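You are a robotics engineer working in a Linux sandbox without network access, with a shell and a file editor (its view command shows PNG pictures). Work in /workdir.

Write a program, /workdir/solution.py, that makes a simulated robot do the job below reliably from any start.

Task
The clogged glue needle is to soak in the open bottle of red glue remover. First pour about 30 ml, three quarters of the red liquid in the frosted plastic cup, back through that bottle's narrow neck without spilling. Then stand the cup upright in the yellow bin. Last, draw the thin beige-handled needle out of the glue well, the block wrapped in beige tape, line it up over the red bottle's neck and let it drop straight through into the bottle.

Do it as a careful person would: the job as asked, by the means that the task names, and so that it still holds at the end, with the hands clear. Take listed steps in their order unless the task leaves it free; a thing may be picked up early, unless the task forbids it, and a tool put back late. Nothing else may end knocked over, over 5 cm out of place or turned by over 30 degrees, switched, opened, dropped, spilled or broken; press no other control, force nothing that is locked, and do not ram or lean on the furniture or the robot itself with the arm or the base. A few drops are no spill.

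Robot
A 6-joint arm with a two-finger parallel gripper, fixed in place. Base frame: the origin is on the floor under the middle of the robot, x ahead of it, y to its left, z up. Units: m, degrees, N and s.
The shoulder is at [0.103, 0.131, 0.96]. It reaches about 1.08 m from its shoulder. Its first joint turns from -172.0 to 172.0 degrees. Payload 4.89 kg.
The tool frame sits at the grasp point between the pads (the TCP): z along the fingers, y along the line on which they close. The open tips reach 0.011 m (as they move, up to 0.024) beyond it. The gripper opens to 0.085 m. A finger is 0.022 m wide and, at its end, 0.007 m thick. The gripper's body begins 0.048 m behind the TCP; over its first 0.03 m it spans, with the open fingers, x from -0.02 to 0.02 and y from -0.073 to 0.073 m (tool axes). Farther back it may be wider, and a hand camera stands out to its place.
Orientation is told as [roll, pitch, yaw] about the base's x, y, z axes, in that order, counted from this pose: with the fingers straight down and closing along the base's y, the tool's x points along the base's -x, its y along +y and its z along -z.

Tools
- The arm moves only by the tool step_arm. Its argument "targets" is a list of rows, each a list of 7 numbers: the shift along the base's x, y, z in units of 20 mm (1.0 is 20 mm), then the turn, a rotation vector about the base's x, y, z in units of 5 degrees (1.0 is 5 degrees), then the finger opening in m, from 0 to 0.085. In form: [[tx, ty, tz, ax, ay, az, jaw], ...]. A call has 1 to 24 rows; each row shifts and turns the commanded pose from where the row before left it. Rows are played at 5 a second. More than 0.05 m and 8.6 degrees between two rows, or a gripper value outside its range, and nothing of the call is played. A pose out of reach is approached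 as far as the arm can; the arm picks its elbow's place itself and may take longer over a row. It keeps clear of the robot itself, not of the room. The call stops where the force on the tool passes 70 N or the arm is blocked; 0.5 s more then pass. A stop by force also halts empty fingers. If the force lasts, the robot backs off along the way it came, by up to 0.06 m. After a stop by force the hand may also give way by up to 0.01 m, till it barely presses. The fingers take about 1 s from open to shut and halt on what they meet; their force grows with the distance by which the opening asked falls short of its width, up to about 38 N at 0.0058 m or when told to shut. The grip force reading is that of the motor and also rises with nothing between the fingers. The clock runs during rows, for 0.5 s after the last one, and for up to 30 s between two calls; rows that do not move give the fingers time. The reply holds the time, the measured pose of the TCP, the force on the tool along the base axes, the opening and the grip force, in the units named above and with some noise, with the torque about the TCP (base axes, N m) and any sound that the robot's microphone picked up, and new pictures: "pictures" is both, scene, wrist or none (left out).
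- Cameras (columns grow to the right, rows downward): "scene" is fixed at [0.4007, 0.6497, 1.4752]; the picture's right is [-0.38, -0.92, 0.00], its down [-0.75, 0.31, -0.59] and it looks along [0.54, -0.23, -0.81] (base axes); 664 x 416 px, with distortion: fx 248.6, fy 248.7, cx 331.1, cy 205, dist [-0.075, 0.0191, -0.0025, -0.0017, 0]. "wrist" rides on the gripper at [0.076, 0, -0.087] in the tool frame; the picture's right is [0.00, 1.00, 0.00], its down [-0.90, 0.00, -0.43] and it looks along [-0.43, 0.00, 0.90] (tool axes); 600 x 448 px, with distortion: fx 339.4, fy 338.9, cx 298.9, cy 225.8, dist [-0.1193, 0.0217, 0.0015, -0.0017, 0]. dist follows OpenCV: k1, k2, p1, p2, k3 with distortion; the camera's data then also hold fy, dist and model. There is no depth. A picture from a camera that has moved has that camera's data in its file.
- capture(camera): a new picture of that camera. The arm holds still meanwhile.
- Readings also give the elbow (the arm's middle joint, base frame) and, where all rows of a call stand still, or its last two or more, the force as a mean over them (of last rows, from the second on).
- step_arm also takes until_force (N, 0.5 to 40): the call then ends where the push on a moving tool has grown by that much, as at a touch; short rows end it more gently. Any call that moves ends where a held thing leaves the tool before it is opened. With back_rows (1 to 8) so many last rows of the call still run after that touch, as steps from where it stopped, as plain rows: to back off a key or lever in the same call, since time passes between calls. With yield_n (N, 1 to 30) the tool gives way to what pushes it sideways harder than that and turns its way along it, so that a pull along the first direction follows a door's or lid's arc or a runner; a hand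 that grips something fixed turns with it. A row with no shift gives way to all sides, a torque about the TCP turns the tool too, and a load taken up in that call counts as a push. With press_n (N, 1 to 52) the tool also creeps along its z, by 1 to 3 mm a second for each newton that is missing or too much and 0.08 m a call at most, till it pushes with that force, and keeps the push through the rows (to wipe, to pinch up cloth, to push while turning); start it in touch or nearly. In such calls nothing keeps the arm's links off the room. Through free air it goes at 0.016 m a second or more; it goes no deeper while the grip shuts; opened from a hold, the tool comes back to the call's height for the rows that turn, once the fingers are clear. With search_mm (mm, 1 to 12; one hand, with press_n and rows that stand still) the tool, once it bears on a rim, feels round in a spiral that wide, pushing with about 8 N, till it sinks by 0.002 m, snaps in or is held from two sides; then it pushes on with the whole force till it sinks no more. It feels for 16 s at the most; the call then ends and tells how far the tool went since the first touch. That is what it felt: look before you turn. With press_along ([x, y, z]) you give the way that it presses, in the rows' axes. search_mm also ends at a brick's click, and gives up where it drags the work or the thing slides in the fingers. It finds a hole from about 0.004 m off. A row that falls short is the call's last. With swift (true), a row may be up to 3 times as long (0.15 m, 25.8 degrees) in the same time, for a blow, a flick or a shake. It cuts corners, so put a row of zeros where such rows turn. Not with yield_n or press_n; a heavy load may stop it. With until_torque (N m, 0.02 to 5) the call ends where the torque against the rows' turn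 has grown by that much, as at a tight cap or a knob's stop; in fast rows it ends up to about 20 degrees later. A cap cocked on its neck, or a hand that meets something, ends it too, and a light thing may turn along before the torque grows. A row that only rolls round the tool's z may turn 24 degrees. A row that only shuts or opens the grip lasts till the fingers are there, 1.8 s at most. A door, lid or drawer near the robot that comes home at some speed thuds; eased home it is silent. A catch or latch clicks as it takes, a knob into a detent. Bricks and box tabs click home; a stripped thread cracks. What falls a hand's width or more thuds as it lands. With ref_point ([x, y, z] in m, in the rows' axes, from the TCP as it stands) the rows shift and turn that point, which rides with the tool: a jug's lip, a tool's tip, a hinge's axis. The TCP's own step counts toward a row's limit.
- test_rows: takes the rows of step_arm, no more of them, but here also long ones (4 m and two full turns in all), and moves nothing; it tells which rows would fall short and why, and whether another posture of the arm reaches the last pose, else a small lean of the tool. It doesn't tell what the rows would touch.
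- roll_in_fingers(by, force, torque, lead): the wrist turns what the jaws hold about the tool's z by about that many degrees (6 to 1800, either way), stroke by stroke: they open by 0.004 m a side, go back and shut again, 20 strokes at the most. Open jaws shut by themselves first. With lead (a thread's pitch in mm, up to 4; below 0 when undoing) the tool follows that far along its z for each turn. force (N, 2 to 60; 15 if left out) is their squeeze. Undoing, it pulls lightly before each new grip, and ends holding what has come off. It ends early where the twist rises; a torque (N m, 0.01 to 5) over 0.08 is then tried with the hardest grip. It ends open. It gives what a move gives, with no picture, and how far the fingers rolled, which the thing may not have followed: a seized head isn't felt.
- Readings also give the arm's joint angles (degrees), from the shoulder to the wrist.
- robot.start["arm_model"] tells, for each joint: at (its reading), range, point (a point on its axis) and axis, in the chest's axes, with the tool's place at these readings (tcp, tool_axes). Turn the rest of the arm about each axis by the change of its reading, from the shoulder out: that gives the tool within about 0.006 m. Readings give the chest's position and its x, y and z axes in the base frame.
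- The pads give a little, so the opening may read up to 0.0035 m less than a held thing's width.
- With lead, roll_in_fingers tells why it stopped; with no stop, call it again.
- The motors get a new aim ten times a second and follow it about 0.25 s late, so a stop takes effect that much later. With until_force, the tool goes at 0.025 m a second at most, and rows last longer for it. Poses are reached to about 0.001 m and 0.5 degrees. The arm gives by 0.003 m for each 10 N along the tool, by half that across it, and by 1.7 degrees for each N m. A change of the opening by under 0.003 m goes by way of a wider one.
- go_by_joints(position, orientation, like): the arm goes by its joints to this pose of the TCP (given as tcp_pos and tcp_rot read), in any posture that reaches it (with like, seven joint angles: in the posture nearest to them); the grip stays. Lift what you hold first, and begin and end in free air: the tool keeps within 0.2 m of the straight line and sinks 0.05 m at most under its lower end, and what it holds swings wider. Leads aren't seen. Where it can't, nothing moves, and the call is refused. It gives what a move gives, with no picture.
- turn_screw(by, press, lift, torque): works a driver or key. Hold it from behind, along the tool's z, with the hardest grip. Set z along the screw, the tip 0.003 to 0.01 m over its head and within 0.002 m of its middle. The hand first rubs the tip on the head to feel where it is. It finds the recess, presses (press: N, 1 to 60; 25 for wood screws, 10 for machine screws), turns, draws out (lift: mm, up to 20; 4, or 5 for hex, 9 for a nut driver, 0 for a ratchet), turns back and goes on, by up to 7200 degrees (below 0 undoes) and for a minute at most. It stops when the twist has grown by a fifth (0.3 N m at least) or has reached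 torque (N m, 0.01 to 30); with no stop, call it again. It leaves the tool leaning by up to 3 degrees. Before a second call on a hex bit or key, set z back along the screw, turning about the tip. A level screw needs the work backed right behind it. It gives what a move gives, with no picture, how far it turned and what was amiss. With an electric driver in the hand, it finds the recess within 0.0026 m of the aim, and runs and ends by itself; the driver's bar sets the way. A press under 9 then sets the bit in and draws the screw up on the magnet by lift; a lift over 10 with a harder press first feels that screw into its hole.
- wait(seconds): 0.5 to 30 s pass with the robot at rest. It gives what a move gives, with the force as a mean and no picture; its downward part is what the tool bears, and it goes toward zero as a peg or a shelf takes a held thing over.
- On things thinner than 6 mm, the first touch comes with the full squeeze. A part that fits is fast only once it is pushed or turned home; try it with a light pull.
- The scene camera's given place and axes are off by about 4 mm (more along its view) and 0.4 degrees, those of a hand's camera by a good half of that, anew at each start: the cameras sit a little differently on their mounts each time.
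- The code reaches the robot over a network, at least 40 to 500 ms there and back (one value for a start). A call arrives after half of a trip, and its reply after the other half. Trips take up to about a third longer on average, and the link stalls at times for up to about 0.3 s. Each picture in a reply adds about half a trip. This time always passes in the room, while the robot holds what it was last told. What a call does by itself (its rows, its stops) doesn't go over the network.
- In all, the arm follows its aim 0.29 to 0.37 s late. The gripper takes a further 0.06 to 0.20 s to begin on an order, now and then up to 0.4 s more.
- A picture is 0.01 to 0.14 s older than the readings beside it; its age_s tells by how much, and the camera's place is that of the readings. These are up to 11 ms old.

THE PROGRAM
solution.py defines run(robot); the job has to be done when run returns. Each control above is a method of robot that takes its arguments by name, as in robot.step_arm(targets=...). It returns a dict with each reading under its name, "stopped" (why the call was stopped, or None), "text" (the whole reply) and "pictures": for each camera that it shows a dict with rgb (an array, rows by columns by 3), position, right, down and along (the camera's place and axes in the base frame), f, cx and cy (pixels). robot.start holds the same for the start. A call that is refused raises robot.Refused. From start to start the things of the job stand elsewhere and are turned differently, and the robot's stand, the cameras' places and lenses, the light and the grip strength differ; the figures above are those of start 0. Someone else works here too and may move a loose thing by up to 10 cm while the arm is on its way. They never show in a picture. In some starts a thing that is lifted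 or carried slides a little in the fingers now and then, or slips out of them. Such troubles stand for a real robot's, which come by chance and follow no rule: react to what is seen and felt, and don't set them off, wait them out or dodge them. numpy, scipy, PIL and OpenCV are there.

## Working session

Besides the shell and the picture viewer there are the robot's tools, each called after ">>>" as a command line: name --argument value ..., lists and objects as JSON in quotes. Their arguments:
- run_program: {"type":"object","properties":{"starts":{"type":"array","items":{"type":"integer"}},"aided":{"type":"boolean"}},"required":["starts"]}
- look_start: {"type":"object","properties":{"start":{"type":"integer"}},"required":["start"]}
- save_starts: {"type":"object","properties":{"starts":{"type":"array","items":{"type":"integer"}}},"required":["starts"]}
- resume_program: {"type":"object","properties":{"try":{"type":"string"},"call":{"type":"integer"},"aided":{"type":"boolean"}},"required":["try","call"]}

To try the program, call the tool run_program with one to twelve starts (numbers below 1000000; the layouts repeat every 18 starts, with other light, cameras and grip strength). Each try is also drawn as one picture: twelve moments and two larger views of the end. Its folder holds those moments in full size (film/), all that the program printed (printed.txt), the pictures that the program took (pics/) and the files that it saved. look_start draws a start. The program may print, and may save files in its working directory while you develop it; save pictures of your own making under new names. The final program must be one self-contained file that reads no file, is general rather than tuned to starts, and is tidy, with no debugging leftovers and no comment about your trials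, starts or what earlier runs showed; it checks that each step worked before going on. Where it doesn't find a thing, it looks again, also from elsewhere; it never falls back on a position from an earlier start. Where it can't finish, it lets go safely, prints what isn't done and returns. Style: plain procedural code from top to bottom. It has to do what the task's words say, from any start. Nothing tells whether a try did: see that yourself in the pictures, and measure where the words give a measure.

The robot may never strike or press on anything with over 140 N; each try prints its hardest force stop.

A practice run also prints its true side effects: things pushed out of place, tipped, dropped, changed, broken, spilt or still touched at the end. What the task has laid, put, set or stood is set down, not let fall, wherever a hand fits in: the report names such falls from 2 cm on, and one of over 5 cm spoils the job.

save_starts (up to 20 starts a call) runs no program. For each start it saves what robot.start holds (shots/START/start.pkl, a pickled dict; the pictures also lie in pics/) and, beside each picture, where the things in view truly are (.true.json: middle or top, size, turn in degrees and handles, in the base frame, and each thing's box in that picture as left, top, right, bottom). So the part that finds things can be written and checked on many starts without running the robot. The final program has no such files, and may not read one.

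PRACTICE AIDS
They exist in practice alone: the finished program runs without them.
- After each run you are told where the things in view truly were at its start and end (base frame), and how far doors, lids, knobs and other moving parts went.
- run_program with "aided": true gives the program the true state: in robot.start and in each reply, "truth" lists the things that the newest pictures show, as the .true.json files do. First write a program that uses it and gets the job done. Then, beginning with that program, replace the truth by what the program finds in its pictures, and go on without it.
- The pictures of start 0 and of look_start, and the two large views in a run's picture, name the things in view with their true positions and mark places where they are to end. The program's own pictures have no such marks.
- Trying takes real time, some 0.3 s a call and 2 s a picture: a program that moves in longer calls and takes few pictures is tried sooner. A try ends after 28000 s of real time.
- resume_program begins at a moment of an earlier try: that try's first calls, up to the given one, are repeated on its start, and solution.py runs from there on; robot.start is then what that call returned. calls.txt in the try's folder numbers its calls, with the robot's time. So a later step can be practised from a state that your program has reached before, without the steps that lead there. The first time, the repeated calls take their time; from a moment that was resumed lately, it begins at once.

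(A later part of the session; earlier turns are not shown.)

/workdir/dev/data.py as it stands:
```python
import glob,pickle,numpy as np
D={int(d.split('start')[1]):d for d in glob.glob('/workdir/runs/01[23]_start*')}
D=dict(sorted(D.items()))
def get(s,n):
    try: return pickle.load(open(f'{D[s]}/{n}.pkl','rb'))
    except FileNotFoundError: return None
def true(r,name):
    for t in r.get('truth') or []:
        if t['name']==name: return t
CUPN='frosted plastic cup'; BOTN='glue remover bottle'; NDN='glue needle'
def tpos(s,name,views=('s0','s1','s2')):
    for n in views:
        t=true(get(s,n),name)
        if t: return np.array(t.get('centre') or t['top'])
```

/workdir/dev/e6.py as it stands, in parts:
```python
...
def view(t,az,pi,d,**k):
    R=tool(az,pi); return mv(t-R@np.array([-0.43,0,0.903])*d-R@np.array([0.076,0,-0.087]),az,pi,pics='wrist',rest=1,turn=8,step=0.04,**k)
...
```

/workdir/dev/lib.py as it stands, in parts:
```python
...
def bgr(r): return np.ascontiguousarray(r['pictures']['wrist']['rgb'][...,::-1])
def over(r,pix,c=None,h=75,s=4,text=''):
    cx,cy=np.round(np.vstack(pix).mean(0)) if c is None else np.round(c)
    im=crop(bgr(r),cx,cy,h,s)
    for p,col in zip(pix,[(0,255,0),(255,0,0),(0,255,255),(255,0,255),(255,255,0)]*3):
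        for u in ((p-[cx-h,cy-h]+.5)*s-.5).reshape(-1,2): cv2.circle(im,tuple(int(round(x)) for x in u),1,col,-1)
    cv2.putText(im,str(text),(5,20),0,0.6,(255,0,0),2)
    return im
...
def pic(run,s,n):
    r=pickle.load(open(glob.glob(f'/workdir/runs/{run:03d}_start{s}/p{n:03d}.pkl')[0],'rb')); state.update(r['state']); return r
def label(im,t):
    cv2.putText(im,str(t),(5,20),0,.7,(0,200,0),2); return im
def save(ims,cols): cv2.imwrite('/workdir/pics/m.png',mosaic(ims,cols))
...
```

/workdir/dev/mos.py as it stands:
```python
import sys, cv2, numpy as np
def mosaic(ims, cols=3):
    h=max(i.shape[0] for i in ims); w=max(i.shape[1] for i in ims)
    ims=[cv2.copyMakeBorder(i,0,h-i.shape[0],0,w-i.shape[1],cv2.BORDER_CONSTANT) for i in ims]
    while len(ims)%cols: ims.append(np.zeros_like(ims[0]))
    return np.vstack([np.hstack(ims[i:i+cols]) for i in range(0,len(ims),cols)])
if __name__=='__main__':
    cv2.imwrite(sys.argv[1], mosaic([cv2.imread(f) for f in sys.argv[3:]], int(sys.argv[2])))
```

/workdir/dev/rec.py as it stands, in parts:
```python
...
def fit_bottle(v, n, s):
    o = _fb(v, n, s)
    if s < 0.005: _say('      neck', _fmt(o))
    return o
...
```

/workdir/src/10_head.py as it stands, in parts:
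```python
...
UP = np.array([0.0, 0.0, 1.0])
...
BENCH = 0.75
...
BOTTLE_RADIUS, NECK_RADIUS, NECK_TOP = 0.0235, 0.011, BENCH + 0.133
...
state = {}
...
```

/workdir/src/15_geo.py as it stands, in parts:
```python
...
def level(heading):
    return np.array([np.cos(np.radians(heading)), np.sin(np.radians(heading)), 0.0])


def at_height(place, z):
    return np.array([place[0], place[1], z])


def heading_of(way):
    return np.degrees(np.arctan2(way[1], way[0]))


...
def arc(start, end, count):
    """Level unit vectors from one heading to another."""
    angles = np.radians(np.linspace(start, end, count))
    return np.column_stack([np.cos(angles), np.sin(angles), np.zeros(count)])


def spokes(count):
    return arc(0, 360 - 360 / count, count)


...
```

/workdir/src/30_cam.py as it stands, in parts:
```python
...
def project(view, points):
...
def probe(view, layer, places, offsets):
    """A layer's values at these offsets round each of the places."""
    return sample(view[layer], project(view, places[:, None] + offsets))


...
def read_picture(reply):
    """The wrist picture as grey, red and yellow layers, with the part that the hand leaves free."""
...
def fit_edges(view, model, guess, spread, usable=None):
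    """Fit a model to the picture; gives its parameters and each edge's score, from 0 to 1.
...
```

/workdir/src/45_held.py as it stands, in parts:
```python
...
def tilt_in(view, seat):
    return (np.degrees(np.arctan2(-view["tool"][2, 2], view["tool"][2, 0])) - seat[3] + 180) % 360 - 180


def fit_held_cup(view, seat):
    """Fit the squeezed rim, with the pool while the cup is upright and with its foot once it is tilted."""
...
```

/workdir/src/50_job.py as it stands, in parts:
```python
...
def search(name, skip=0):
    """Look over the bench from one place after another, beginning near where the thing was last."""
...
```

View /workdir/pics/m.png

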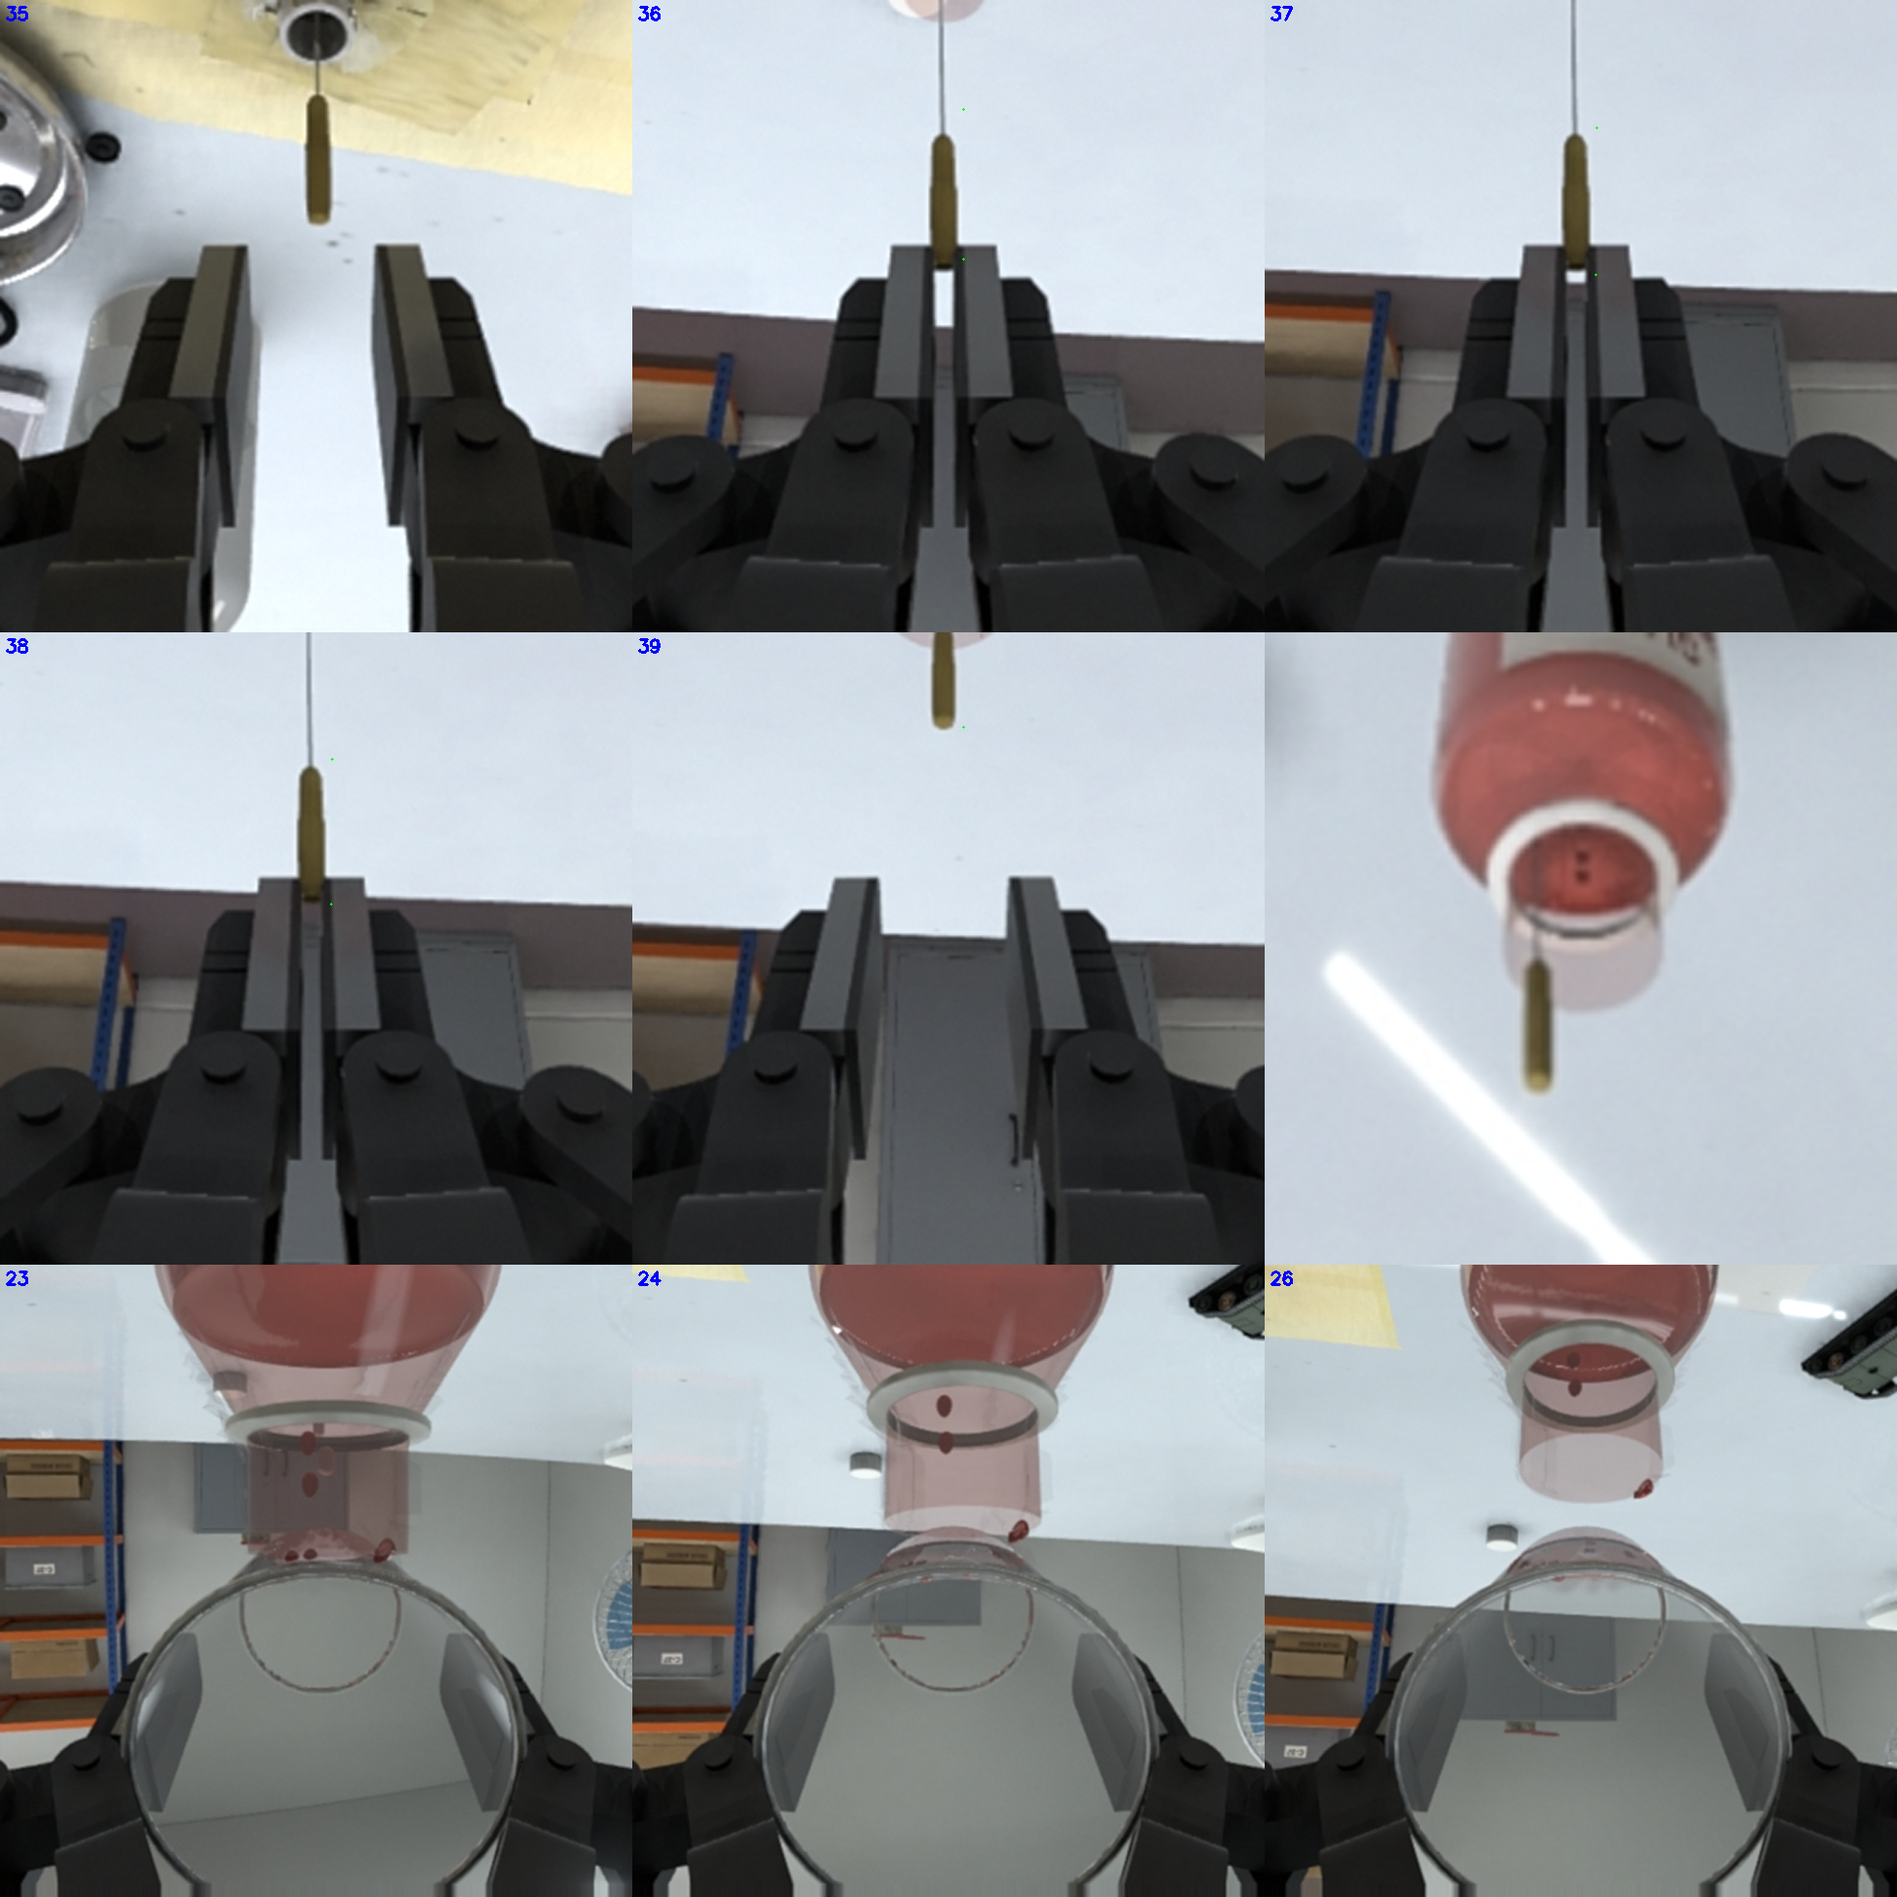

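```bash
cd /workdir/dev && cat > z.py <<'E'
from lib import *
ims=[]
for run,s,ns in ((23,20,(9,13,16,19,21,22)),(23,12,(9,13,16,19,21,22)),(23,16,(10,14,17,20,22,23))):
  for n in ns:
    r=pic(run,s,n); v=read_picture(r); q,seat=fit_held_cup(v,state['seat'])
    im=bgr(r)[20:330,200:400]; im=np.ascontiguousarray(cv2.resize(im,None,fx=1.6,fy=1.6)[::-1,::-1])
    ims.append(label(im,f'{s} p{n} {tilt_in(v,seat):.1f}'))
save(ims,6)
E
python3 z.py; for s in 12 13 14 15 16 17 18 19 20 21 22 23; do echo -n "$s: "; grep -E "^p(6|7|9|20) " ../runs/023_start$s/log.txt | awk '{printf "%s %s %s | ",$4,$7,$8}'; grep fit_held_cup ../runs/023_start$s/log.txt | sed -n '1p;4p;16p;$p' | sed 's/.*\[ *\(.*\)\] tilt.*/\1/' | awk '{printf "(%s %s %.1f) ",$1,$3,$4}'; grep About ../runs/023_start$s/printed.txt | cut -c6-9; done
```

```text
12: t35.0 p70.0 w0.068 | t42.4 p104.1 w0.068 | t49.7 p127.8 w0.068 | t84.3 p150.0 w0.068 | (0.0067 -0.0158 69.1) (0.0068 -0.0158 70.2) (0.0073 -0.0162 71.2) (0.0069 -0.0154 69.4)  11 
13: t33.4 p70.0 w0.0659 | t43.6 p103.9 w0.0659 | t50.7 p127.7 w0.0659 | t83.7 p149.9 w0.0659 | (0.0053 -0.0148 68.9) (0.006 -0.015 69.9) (0.0062 -0.0152 70.6) (0.0041 -0.0145 69.1)  8 m
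14: t35.2 p70.0 w0.0681 | t43.9 p104.7 w0.0681 | t51.8 p128.0 w0.0681 | t89.0 p149.9 w0.0681 | (0.0056 -0.0161 69.4) (0.0063 -0.0169 70.0) (0.0067 -0.0176 70.9) (0.0063 -0.0168 69.5)  7 m
15: t33.4 p70.0 w0.0672 | t40.0 p103.8 w0.0672 | t46.9 p127.6 w0.0672 | t71.9 p149.6 w0.0672 | (0.0055 -0.0157 68.8) (0.0056 -0.0155 69.9) (0.006 -0.0158 70.7) (0.0052 -0.0156 69.4)  12 
16: t26.7 p70.0 w0.0853 | t36.3 p70.0 w0.0663 | t50.0 p129.1 w0.0663 | t76.9 p150.5 w0.0663 | (0.0049 -0.0146 69.2) (0.0038 -0.0148 71.2) (0.0045 -0.0162 73.6) (0.0038 -0.0148 70.4)  6 m
17: t36.2 p70.0 w0.0685 | t45.3 p113.5 w0.0685 | t53.2 p127.3 w0.0685 | t88.8 p149.7 w0.0685 | (0.0057 -0.0155 69.5) (0.0064 -0.0156 69.2) (0.0068 -0.0164 70.7) (0.0066 -0.0167 70.0)  11 
18: t34.0 p70.0 w0.0696 | t42.5 p104.7 w0.0696 | t50.2 p127.8 w0.0696 | t86.8 p149.5 w0.0696 | (0.0053 -0.0168 69.2) (0.0057 -0.0165 69.7) (0.006 -0.0179 71.4) (0.0079 -0.0182 69.8)  12 
19: t33.7 p70.0 w0.0681 | t42.2 p110.2 w0.0681 | t50.7 p127.3 w0.0681 | t76.4 p148.6 w0.0681 | (0.0069 -0.0158 69.2) (0.0075 -0.0162 69.5) (0.0075 -0.017 70.9) (0.0076 -0.0165 69.2)  11 
20: t38.1 p70.0 w0.0701 | t48.6 p104.6 w0.068 | t56.9 p134.7 w0.068 | t92.4 p155.5 w0.068 | (0.0064 -0.0161 68.9) (0.0105 -0.0276 77.0) (0.0107 -0.0283 77.7) (0.0101 -0.0274 77.5)  1 m
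21: t33.6 p70.0 w0.0678 | t42.4 p104.1 w0.0678 | t49.7 p127.6 w0.0678 | t76.6 p149.8 w0.0678 | (0.007 -0.0156 69.1) (0.0076 -0.0162 69.5) (0.0078 -0.017 71.1) (0.0119 -0.0263 70.4)  8 m
22: t34.3 p70.0 w0.0696 | t44.9 p104.8 w0.0696 | t52.4 p128.0 w0.0696 | t88.0 p149.9 w0.0696 | (0.0062 -0.0155 69.8) (0.0069 -0.0156 69.9) (0.0077 -0.0167 71.0) (0.0068 -0.016 70.1)  9 m
23: t38.9 p70.0 w0.0697 | t49.1 p104.4 w0.0697 | t56.3 p127.9 w0.0697 | t82.3 p149.7 w0.0697 | (0.0061 -0.0155 69.4) (0.0062 -0.0157 69.9) (0.0064 -0.0164 70.9) (0.0062 -0.016 70.0)  9 m
```

View /workdir/pics/m.png

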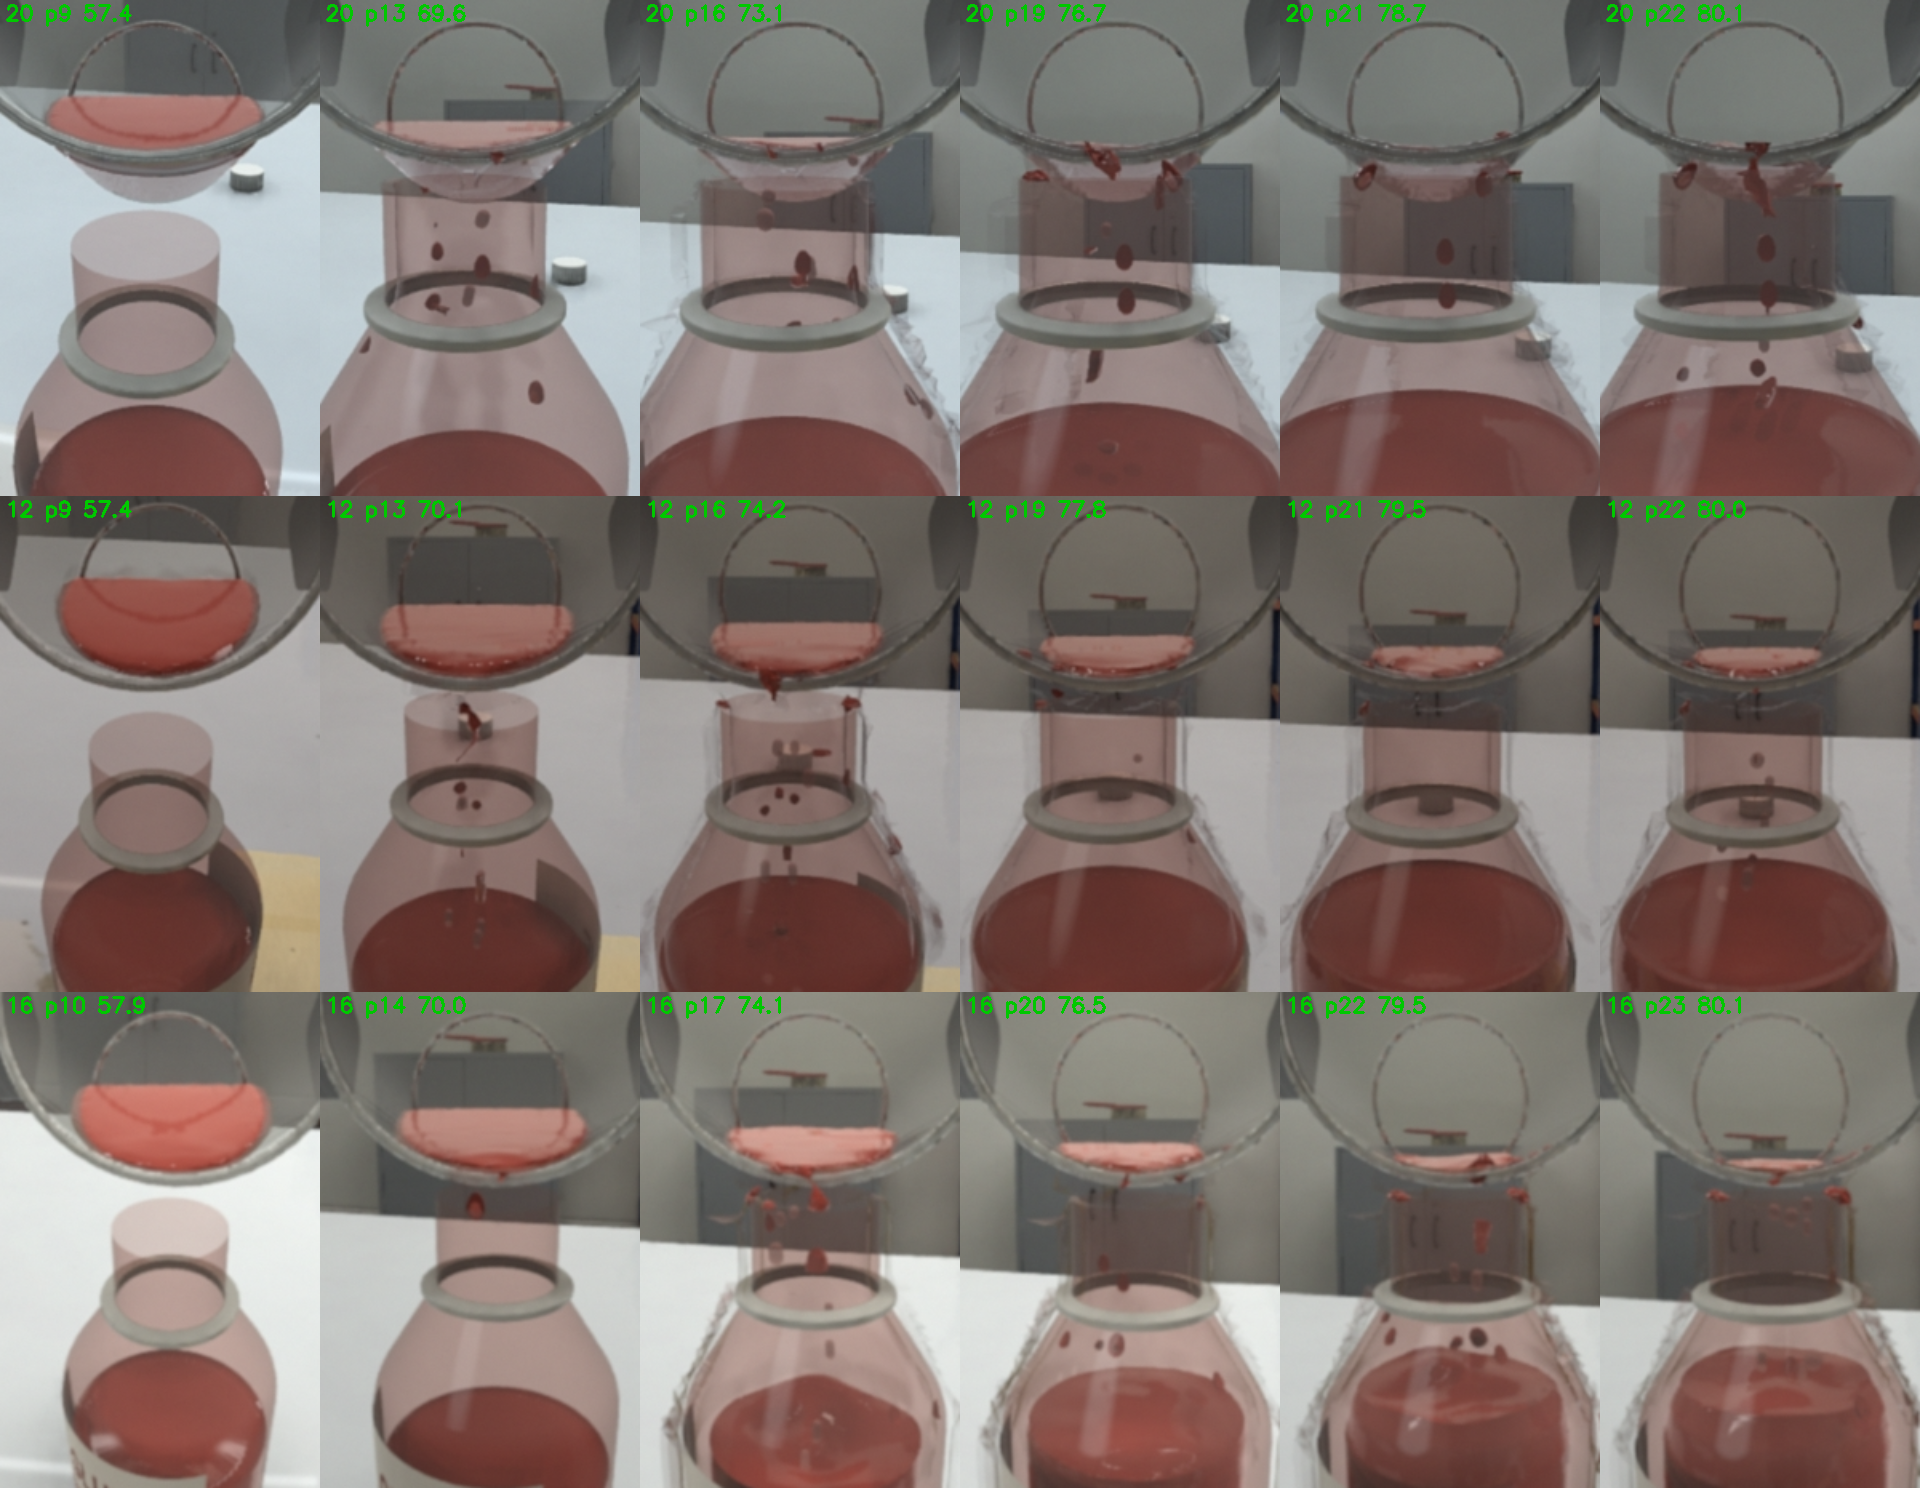

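```bash
cd /workdir/dev && cat > t_lev.py <<'E'
from lib import *
import re
def lev(v,neck):
    away=heading_of(neck-v['place']); zs=np.arange(0.815,0.862,0.0001)
    prof=probe(v,'red',np.array([at_height(neck,z) for z in zs]),0.0228*arc(away-60,away+60,40))
    d=np.mean(-gaussian_filter1d(prof,6,axis=0,order=1),1)
    return zs[d.argmax()], d.max()*15
for run in map(int,sys.argv[1:]):
  for d in sorted(glob.glob(f'/workdir/runs/{run:03d}_start*')):
    s=int(d.split('start')[1]); ps=[l.split() for l in open(d+'/log.txt') if l[0]=='p']
    ns=[int(p[0][1:]) for p in ps if 'hold_lip' in p[4]]
    pic(run,s,ns[2]); neck=state['places']['bottle'].copy(); out=[]
    for n in ns:
        r=pic(run,s,n); v=read_picture(r); out.append(lev(v,neck))
    out=np.array(out); z0=out[:2,0].mean()
    print(run,s,f'{z0:.4f} nz{neck[2]:.4f}',' '.join(f'{x:4.1f}' for x in (out[:,0]-z0)*1630),f'| q {out[:,1].min():.2f} {out[:,1].max():.2f} cup',re.search(r'About (\d+)',open(d+'/printed.txt').read())[1])
E
python3 t_lev.py 21 22 23
```

```text
21 18 0.8284 nz0.8827  0.5 -0.5  1.0  0.5  0.7  1.0  4.4  9.1 12.7 17.6 20.9 23.3 27.7 30.5 31.6 28.4 27.7 27.4 | q 0.05 0.13 cup 11
21 19 0.8286 nz0.8828  0.4 -0.4  0.2 -0.1 -0.2  0.2  4.2  7.4 12.3 16.5 19.0 24.2 25.5 28.3 30.9 28.6 27.8 27.6 | q 0.04 0.10 cup 11
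21 20 0.8281 nz0.8831 -0.2  0.2  1.2  1.1  0.7  4.3  7.4 11.5 16.4 19.0 21.8 26.5 29.3 31.7 34.3 20.5 31.1 30.4 | q 0.04 0.13 cup 8
21 21 0.8284 nz0.8828  0.2 -0.2  0.5  0.3  0.7  3.9  6.7 12.7 16.1 19.2 22.7 25.3 28.7 30.8 28.9 30.8 27.9 26.7 | q 0.04 0.12 cup 12
21 22 0.8285 nz0.8826  0.2 -0.2 -0.1  0.6  0.6  0.7  5.6 10.8 14.1 17.0 20.8 26.2 27.5 32.0 33.0 30.1 29.3 28.9 | q 0.04 0.11 cup 8
21 23 0.8202 nz0.8829 -3.9  3.9 13.5 13.9 13.7 17.1 21.4 22.7 28.5 32.9 37.0 39.8 42.4 45.3 45.8 42.7 41.7 41.7 | q 0.03 0.12 cup 10
22 0 0.8289 nz0.8832  0.2 -0.2  0.5  0.2  0.0  0.7  6.7 11.2 15.8 19.4 22.0 26.7 28.9 31.0 28.9 31.0 27.9 27.5 | q 0.04 0.11 cup 12
22 1 0.8279 nz0.8821  0.6 -0.6  0.1  0.2  0.2  0.9  0.7  6.3 11.5 15.6 19.8 23.1 26.2 28.4 30.1 28.4 26.7 26.7 | q 0.03 0.10 cup 11
22 10 0.8177 nz0.8830 -2.6  2.6 17.6 17.4 17.6 21.4 25.1 23.8 32.9 37.7 38.5 42.9 46.0 49.7 48.7 47.9 46.5 45.8 | q 0.02 0.12 cup 10
22 11 0.8284 nz0.8828  0.3 -0.3  0.5  0.7  0.8  4.2  6.5 11.7 15.0 17.9 18.7 26.4 28.9 31.1 32.4 29.7 29.0 28.5 | q 0.04 0.11 cup 7
22 2 0.8289 nz0.8832  0.2 -0.2  0.3  0.5  0.0  4.7  8.6 13.0 16.1 13.9 18.4 22.5 23.5 21.4 29.7 20.7 29.7 28.9 | q 0.04 0.14 cup 10
22 3 0.8247 nz0.8830  6.6 -6.6  6.9  6.4  6.4 10.8 14.8 10.5 17.4 19.5 22.7 26.3 34.0 37.1 39.0 35.6 35.0 34.5 | q 0.03 0.12 cup 10
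22 4 0.8288 nz0.8831  0.5 -0.5  0.3  0.0  0.7  4.1  8.0 12.1 15.0 19.9 22.5 26.1 29.7 32.8 30.6 29.7 28.9 28.2 | q 0.03 0.11 cup 10
22 5 0.8244 nz0.8825 -6.5  6.5  6.2  7.5  7.3  7.5 12.2 15.5 20.7 26.1 26.1 29.2 33.1 35.2 35.5 25.8 36.0 35.2 | q 0.04 0.10 cup 9
22 6 0.8288 nz0.8827  0.0  0.0 -0.5  0.2 -0.2  3.4  0.8  5.7 15.6 18.9 23.1 26.1 28.0 31.0 31.8 29.7 28.4 28.2 | q 0.03 0.11 cup 9
22 7 0.8283 nz0.8824  0.5 -0.5  0.0  0.5  0.5  0.7  5.9  9.5 13.5 17.9 21.2 25.3 27.4 30.8 32.9 18.7 29.0 28.0 | q 0.04 0.11 cup 8
22 8 0.8289 nz0.8830  0.2 -0.2  0.0  0.3  0.0  0.0  3.4  5.5  8.8 12.9 15.6 18.6 21.0 24.6 26.7 24.8 25.1 24.3 24.1 | q 0.04 0.13 cup 11
22 9 0.8283 nz0.8825  0.0  0.0  1.0  1.0  0.3  0.8  4.4  6.7  6.0 15.2 18.1 21.7 24.3 27.1 29.8 30.8 27.5 27.4 27.2 | q 0.05 0.12 cup 9
23 12 0.8241 nz0.8829 -7.0  7.0  7.8  7.7  8.0 11.4 14.7 22.0 24.0 27.2 31.3 32.6 36.0 38.0 39.0 25.6 35.9 35.4 | q 0.04 0.12 cup 11
23 13 0.8281 nz0.8827 -0.2  0.2  0.4  0.1  0.9  5.5  7.3 14.9 18.2 19.2 21.8 23.4 28.4 30.6 33.5 33.0 30.9 30.7 | q 0.03 0.12 cup 8
23 14 0.8281 nz0.8826 -0.1  0.1  0.4  0.7  1.1  0.2  5.0  8.9 13.3 12.5 18.8 24.7 27.3 30.2 32.0 33.3 31.7 31.2 | q 0.03 0.13 cup 7
23 15 0.8242 nz0.8829 -7.4  7.4  7.1  7.4  7.4 10.4 12.1 15.6 19.3 23.4 26.7 29.1 32.7 35.8 37.2 25.5 33.7 33.8 | q 0.03 0.12 cup 12
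23 16 0.8276 nz0.8819 -0.4  0.4  0.7  1.1  1.9  3.0  3.7 10.8 11.5 17.8 20.8 23.7 29.7 30.9 33.5 26.3 33.0 32.7 | q 0.04 0.11 cup 6
23 17 0.8232 nz0.8827 -8.0  8.0  8.8  8.5  9.0 12.7 12.9 16.8 21.2 24.8 28.9 32.8 35.5 39.0 40.1 38.3 36.7 36.7 | q 0.03 0.11 cup 11
23 18 0.8281 nz0.8828 -0.1  0.1  0.9  0.6  0.9  1.9  1.5  8.2 12.5 16.4 19.2 23.1 28.3 31.9 32.5 22.1 28.9 28.4 | q 0.05 0.12 cup 12
23 19 0.8286 nz0.8827  0.1 -0.1  0.2  0.6  0.6  4.5  5.5  9.7 14.3 17.4 19.3 22.9 25.7 28.8 30.1 29.6 27.6 27.3 | q 0.04 0.11 cup 11
23 20 0.8285 nz0.8833 -0.3  0.3  0.5  0.2  0.8  4.1  6.8 11.1 15.2 18.6 20.9 24.3 26.7 29.7 32.1 34.6 27.1 31.0 30.5 | q 0.05 0.13 cup 1
23 21 0.8227 nz0.8829 -8.4  8.4 10.0  9.7 10.2 13.9 16.1 19.0 23.1 26.5 29.9 34.8 36.6 40.7 43.1 40.8 40.0 38.9 | q 0.03 0.11 cup 8
23 22 0.8255 nz0.8831 -5.2  5.2  5.7  5.5  5.5 10.6 10.6 16.8 21.2 24.6 29.3 30.5 33.6 35.5 37.8 35.9 34.7 34.2 | q 0.04 0.11 cup 9
23 23 0.8248 nz0.8827 -5.8  5.8  6.3  6.1  9.5 10.8 12.3 14.3 19.0 23.2 25.0 29.9 33.3 35.1 38.5 26.0 35.0 35.1 | q 0.04 0.12 cup 9
```

```bash
cd /workdir/dev && cat > z.py <<'E'
from lib import *
ims=[]
for run,s,ns in ((23,12,(9,11,22,25)),(23,16,(10,12,23,26)),(23,19,(9,11,22,25))):
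  pic(run,s,ns[0]+1); neck=state['places']['bottle'].copy()
  for n in ns:
    r=pic(run,s,n); v=read_picture(r)
    away=heading_of(neck-v['place'])
    def model(p):
        m=at_height(neck+level(away+90)*p[2],p[0]); return [(m+p[1]*arc(away-110,away+110,60),'red',-1,m)]
    f,q=fit_edges(v,model,[0.829 if n<13 else 0.849,0.022,0],[0.002,0.002,0.001],v['frame'])
    print(s,n,f,q)
    im=over(r,[project(v,model(f)[0][0])[::3]],c=(300,110),h=110,s=2.2)
    ims.append(label(np.ascontiguousarray(im[::-1,::-1]),f'{s} p{n}'))
save(ims,4)
E
python3 z.py
```

```text
12 9 [0.8292 0.0221 0.0003] [0.5577]
12 11 [0.8295 0.0221 0.0001] [0.6677]
12 22 [0.8487 0.0215 0.0001] [0.7072]
12 25 [ 0.8468  0.0217 -0.0002] [0.5794]
16 10 [ 0.829   0.022  -0.0002] [0.7054]
16 12 [ 0.8291  0.022  -0.0001] [0.6843]
16 23 [0.8498 0.0196 0.0022] [0.4619]
16 26 [ 0.8496  0.0209 -0.    ] [0.5682]
19 9 [ 0.8291  0.0223 -0.    ] [0.5703]
19 11 [0.8298 0.0221 0.0004] [0.675]
19 22 [0.8478 0.0217 0.0002] [0.6579]
19 25 [0.8465 0.0218 0.0003] [0.5877]
```

View /workdir/pics/m.png

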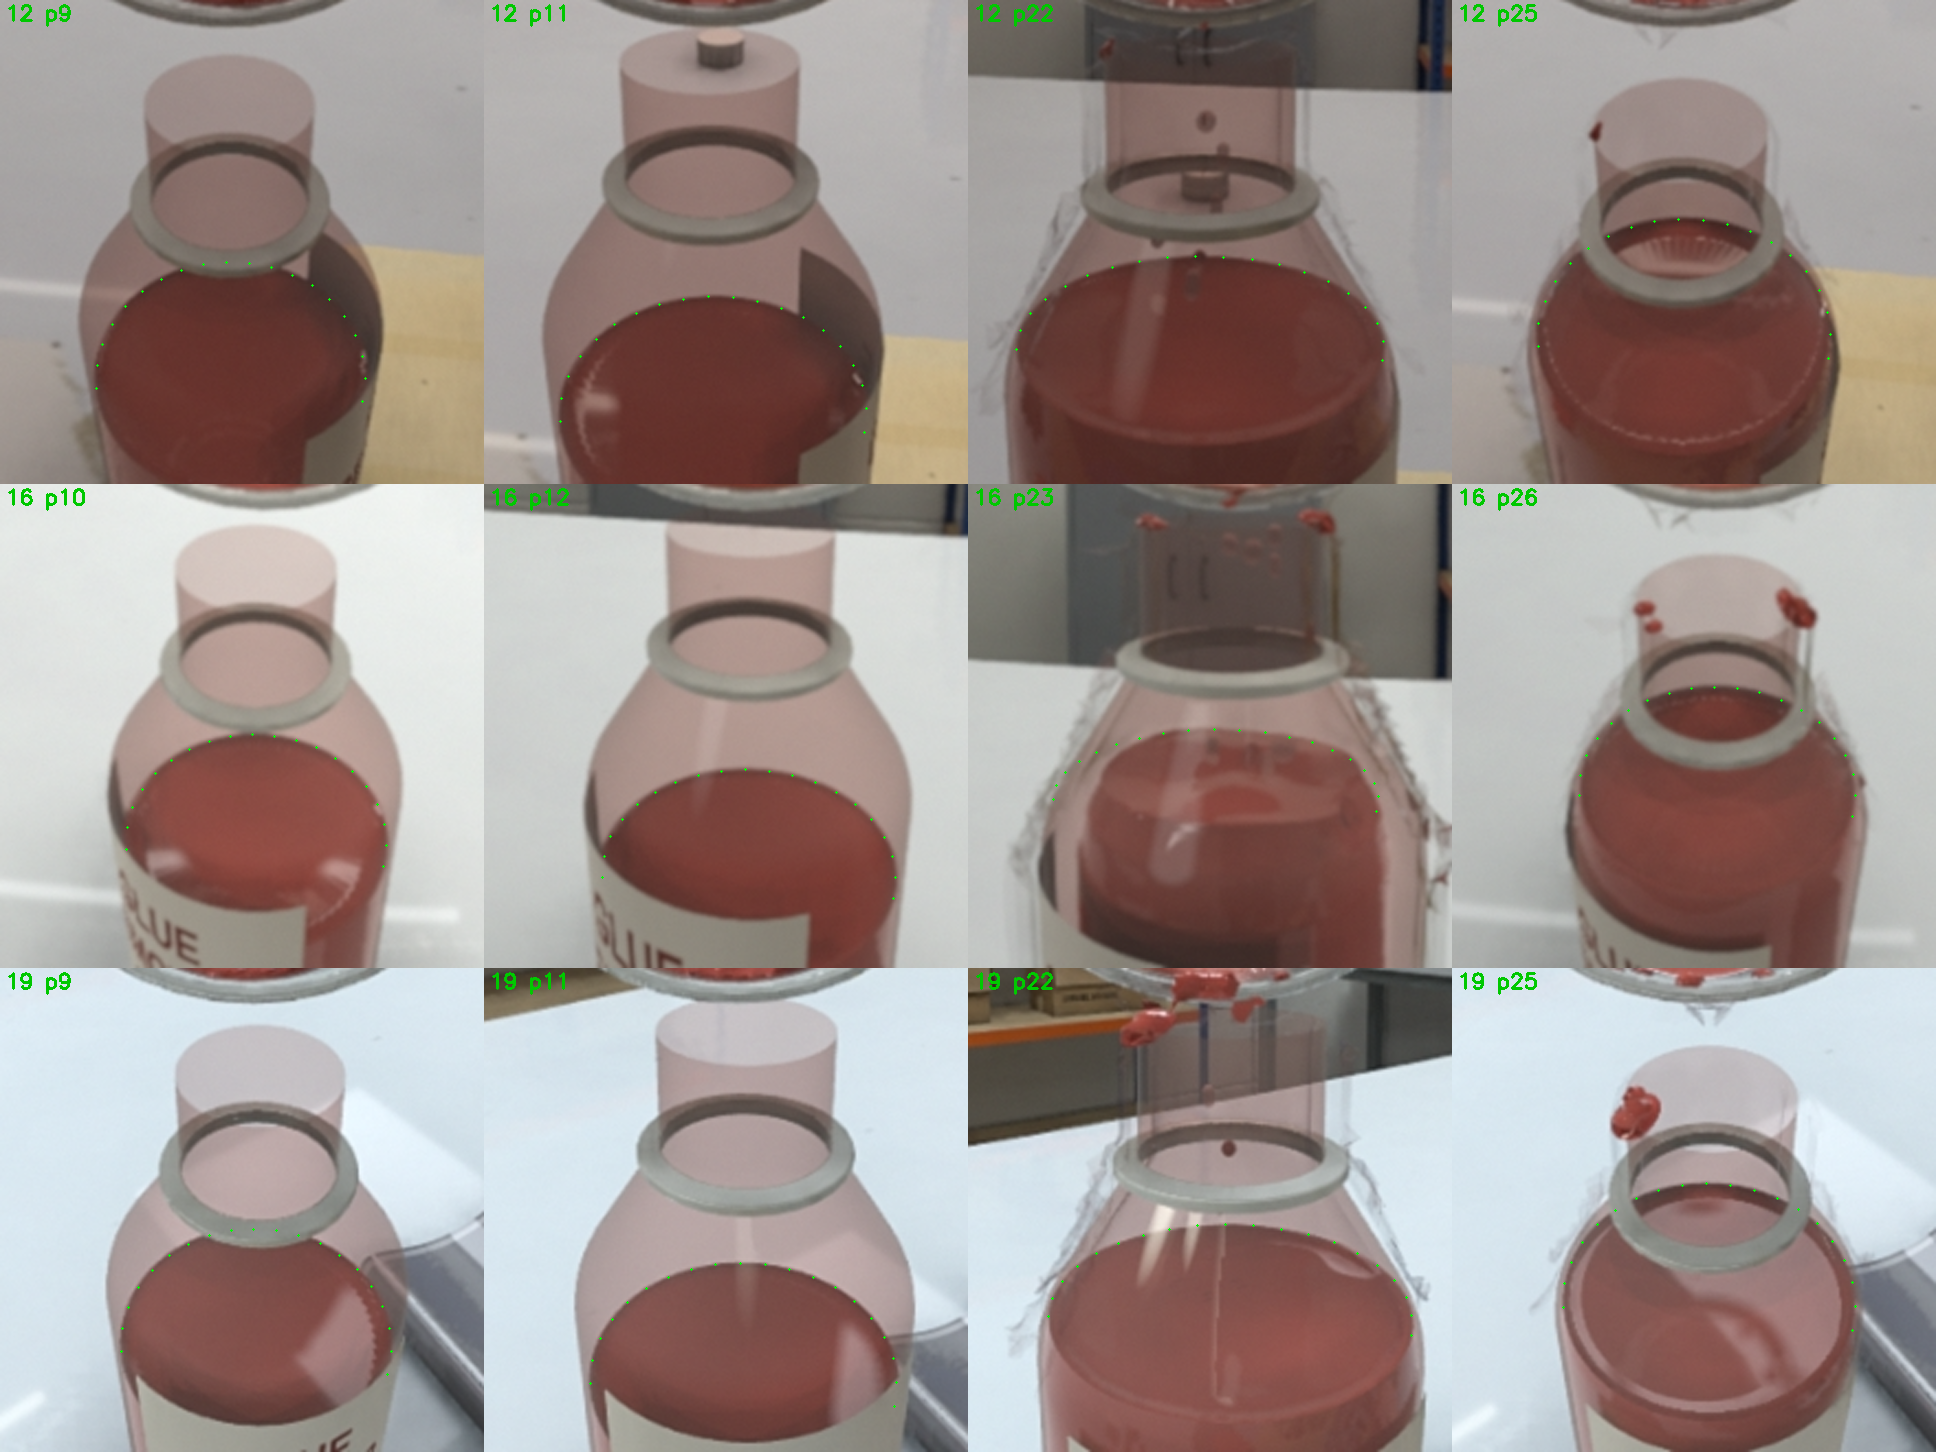

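```bash
cd /workdir/dev && cat > t_lev.py <<'E'
from lib import *
import re
def lev(view,neck):
    away = heading_of(neck - view["place"])
    heights = BENCH + np.arange(0.06, 0.108, 0.0001)
    redness = probe(view, "red", at_height(neck, 0) + heights[:, None] * UP, 0.0221 * arc(away - 70, away + 70, 40))
    fall = np.tanh(-gaussian_filter1d(redness, 6, axis=0, order=1) / 0.004).mean(1)
    return heights[fall.argmax()], fall.max()
for run in map(int,sys.argv[1:]):
  for d in sorted(glob.glob(f'/workdir/runs/{run:03d}_start*')):
    s=int(d.split('start')[1]); ps=[l.split() for l in open(d+'/log.txt') if l[0]=='p']
    ns=[int(p[0][1:]) for p in ps if 'hold_lip' in p[4]]
    pic(run,s,ns[2]); neck=state['places']['bottle'].copy(); out=[]
    for n in ns[:4]+ns[-3:]:
        r=pic(run,s,n); v=read_picture(r); out.append(lev(v,neck))
    out=np.array(out); z0=np.median(out[1:4,0]); cup=int(re.search(r'About (\d+)',open(d+'/printed.txt').read())[1])
    print(run,s,f'{z0:.4f}',' '.join(f'{x:5.1f}' for x in (out[:,0]-z0)*1630),'| q',out[:,1].round(2),'cup',cup)
E
python3 t_lev.py 21 22 23
```

```text
21 18 0.8295   0.5  -1.0   0.3   0.0  27.4  26.7  26.9 | q [0.59 0.56 0.94 0.95 0.54 0.64 0.67] cup 11
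21 19 0.8294   1.0  -0.2   0.3   0.0  28.2  27.5  27.7 | q [0.56 0.46 0.9  0.9  0.53 0.65 0.61] cup 11
21 20 0.8295  -1.3  -1.0   0.2   0.0  30.3  29.8  29.2 | q [0.44 0.79 0.95 0.95 0.44 0.63 0.64] cup 8
21 21 0.8294   0.0  -0.3   0.2   0.0  30.2  27.2  26.2 | q [0.48 0.62 0.83 0.82 0.52 0.68 0.68] cup 12
21 22 0.8292   0.8   0.0   0.0   0.7  29.7  29.2  29.2 | q [0.51 0.44 0.85 0.86 0.56 0.65 0.62] cup 8
21 23 0.8293   0.5   0.0   0.0   0.3  28.9  27.7  27.9 | q [0.35 0.41 0.71 0.7  0.58 0.63 0.62] cup 10
22 0 0.8298   0.5  -0.2   0.3   0.0  30.2  27.4  27.4 | q [0.6  0.42 0.9  0.94 0.56 0.62 0.61] cup 12
22 1 0.8287   1.0  -0.5   0.2   0.0  28.2  26.4  26.7 | q [0.45 0.49 0.89 0.91 0.49 0.65 0.64] cup 11
22 10 0.8292   1.0 -14.2   0.3   0.0  30.2  28.7  28.5 | q [0.37 0.29 0.74 0.72 0.53 0.64 0.64] cup 10
22 11 0.8294   0.3  -0.8   0.0   0.0  28.9  28.0  28.4 | q [0.45 0.49 0.81 0.84 0.54 0.61 0.59] cup 7
22 2 0.8298   0.5  -0.3   0.0   0.2  24.6  29.0  28.7 | q [0.59 0.54 0.95 0.96 0.44 0.63 0.63] cup 10
22 3 0.8293   0.8   0.0   0.5   0.0  29.0  28.4  28.2 | q [0.44 0.35 0.82 0.83 0.51 0.68 0.63] cup 10
22 4 0.8295   1.0  -0.5   0.3   0.0  29.3  29.0  28.4 | q [0.51 0.36 0.83 0.85 0.58 0.61 0.65] cup 10
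22 5 0.8291 -12.2   0.0  -0.5   0.7  29.8  29.2  28.5 | q [0.34 0.52 0.67 0.72 0.43 0.64 0.65] cup 9
22 6 0.8297   0.3   0.3  -0.7   0.0  28.9  28.0  28.0 | q [0.6  0.45 0.91 0.93 0.58 0.62 0.56] cup 9
22 7 0.8291   1.0  -0.7   0.0   0.3  29.3  28.7  27.7 | q [0.46 0.47 0.89 0.9  0.4  0.66 0.64] cup 8
22 8 0.8296   0.7  -0.2   0.0   0.3  24.6  24.3  24.1 | q [0.43 0.66 0.88 0.89 0.69 0.66 0.73] cup 11
22 9 0.8295  -0.7  -0.7   0.2   0.0  26.2  26.4  26.2 | q [0.53 0.59 0.9  0.91 0.66 0.65 0.73] cup 9
23 12 0.8295   0.8  -0.3   0.2   0.0  30.0  27.9  27.7 | q [0.39 0.58 0.89 0.91 0.49 0.65 0.63] cup 11
23 13 0.8290  -0.3   0.0   0.3  -0.3  32.6  30.6  30.3 | q [0.42 0.59 0.68 0.71 0.54 0.7  0.69] cup 8
23 14 0.8292  -0.5  -0.5   0.0   0.2  32.3  31.0  30.5 | q [0.49 0.78 0.95 0.96 0.51 0.62 0.61] cup 7
23 15 0.8295 -13.4   0.7  -0.3   0.0  21.2  26.1  26.4 | q [0.34 0.53 0.77 0.75 0.42 0.65 0.67] cup 12
23 16 0.8288  -1.1   0.0   0.0   0.3  30.3  31.8  31.8 | q [0.73 0.89 0.92 0.94 0.49 0.6  0.65] cup 6
23 17 0.8291   0.3  -0.3   0.5   0.0  29.5  28.0  28.0 | q [0.37 0.49 0.8  0.82 0.54 0.65 0.65] cup 11
23 18 0.8291  -0.3  -0.3   0.5   0.0  25.4  28.2  27.9 | q [0.53 0.77 0.95 0.95 0.44 0.64 0.67] cup 12
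23 19 0.8297   0.2  -0.3   0.0   0.2  28.7  26.9  26.7 | q [0.49 0.58 0.88 0.89 0.56 0.64 0.62] cup 11
23 20 0.8295  -0.7   0.0   0.0  -0.3  26.7  30.0  29.8 | q [0.71 0.93 0.96 0.97 0.68 0.56 0.64] cup 1
23 21 0.8296   0.5  -1.3   0.0   0.0  30.6  29.7  28.9 | q [0.41 0.49 0.8  0.77 0.55 0.67 0.64] cup 8
23 22 0.8295  -0.2   0.0   0.2   0.0  30.2  29.3  29.0 | q [0.35 0.58 0.85 0.85 0.51 0.61 0.66] cup 9
23 23 0.8293 -10.6  -0.3   0.0   0.0  29.7  28.5  28.9 | q [0.36 0.55 0.67 0.71 0.46 0.64 0.68] cup 9
```

```bash
cd /workdir/dev && grep -l bottle_view ../runs/*/log.txt | tr '\n' ' '; cat > z.py <<'E'
from lib import *
ims=[]
for f in sorted(glob.glob('/workdir/runs/*/log.txt')):
    ps=[l.split() for l in open(f) if l[0]=='p' and 'pour/bottle_view' in l]
    if len(ps)<3: continue
    run=int(f.split('/')[-2][:3]); s=int(f.split('/')[-2].split('start')[1])
    for p,g in zip(ps,((0.829,.022),(0.846,.022),(0.856,.016))):
        n=int(p[0][1:]); r=pic(run,s,n); v=read_picture(r); q,neck=fit_bottle(v,state['places']['bottle'],0.003)
        neck=v['place']+(neck-v['place'])*(NECK_TOP-v['place'][2])/(neck-v['place'])[2]
        away=heading_of(neck-v['place'])
        def model(p):
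            m=at_height(neck+level(away+90)*p[2],p[0]); return [(m+p[1]*arc(away-75,away+75,60),'red',-1,m)]
        ff,q=fit_edges(v,model,[*g,0],[0.002,0.002,0.0005],v['frame'])
        print(run,s,n,ff,q)
        if len(ims)<6:
            im=over(r,[project(v,at_height(neck,ff[0])+ff[1]*spokes(24))],c=project(v,neck-UP*.03),h=70,s=4)
            ims.append(label(np.ascontiguousarray(im[::-1,::-1]),f'{s} p{n}'))
save(ims,3)
E
python3 z.py
```

```text
../runs/016_start17/log.txt ../runs/016_start2/log.txt ../runs/016_start3/log.txt ../runs/016_start4/log.txt ../runs/016_start5/log.txt ../runs/016_start9/log.txt 16 17 9 [ 0.8303  0.0214 -0.0001] [0.7269]
16 17 26 [ 0.8467  0.0215 -0.    ] [0.6283]
16 17 36 [0.8553 0.0172 0.0001] [0.631]
16 2 9 [ 0.8297  0.022  -0.0003] [0.7976]
16 2 26 [ 0.8473  0.0211 -0.0001] [0.6034]
16 2 36 [0.8563 0.0165 0.0003] [0.5907]
16 3 9 [0.8298 0.0222 0.    ] [0.7473]
16 3 26 [ 0.8472  0.0213 -0.    ] [0.5947]
16 3 36 [ 0.8564  0.0173 -0.0001] [0.6467]
16 4 9 [ 0.8297  0.0218 -0.0005] [0.7696]
16 4 26 [0.8472 0.0211 0.    ] [0.636]
16 4 36 [ 0.8556  0.0172 -0.0002] [0.645]
16 5 9 [0.8288 0.0224 0.0002] [0.6812]
16 5 26 [0.8476 0.0213 0.0001] [0.5976]
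16 5 36 [0.8562 0.0168 0.0001] [0.6158]
16 9 9 [0.8296 0.0223 0.    ] [0.7628]
16 9 26 [0.8479 0.0215 0.    ] [0.6339]
16 9 36 [ 0.8566  0.0172 -0.0002] [0.6179]
```

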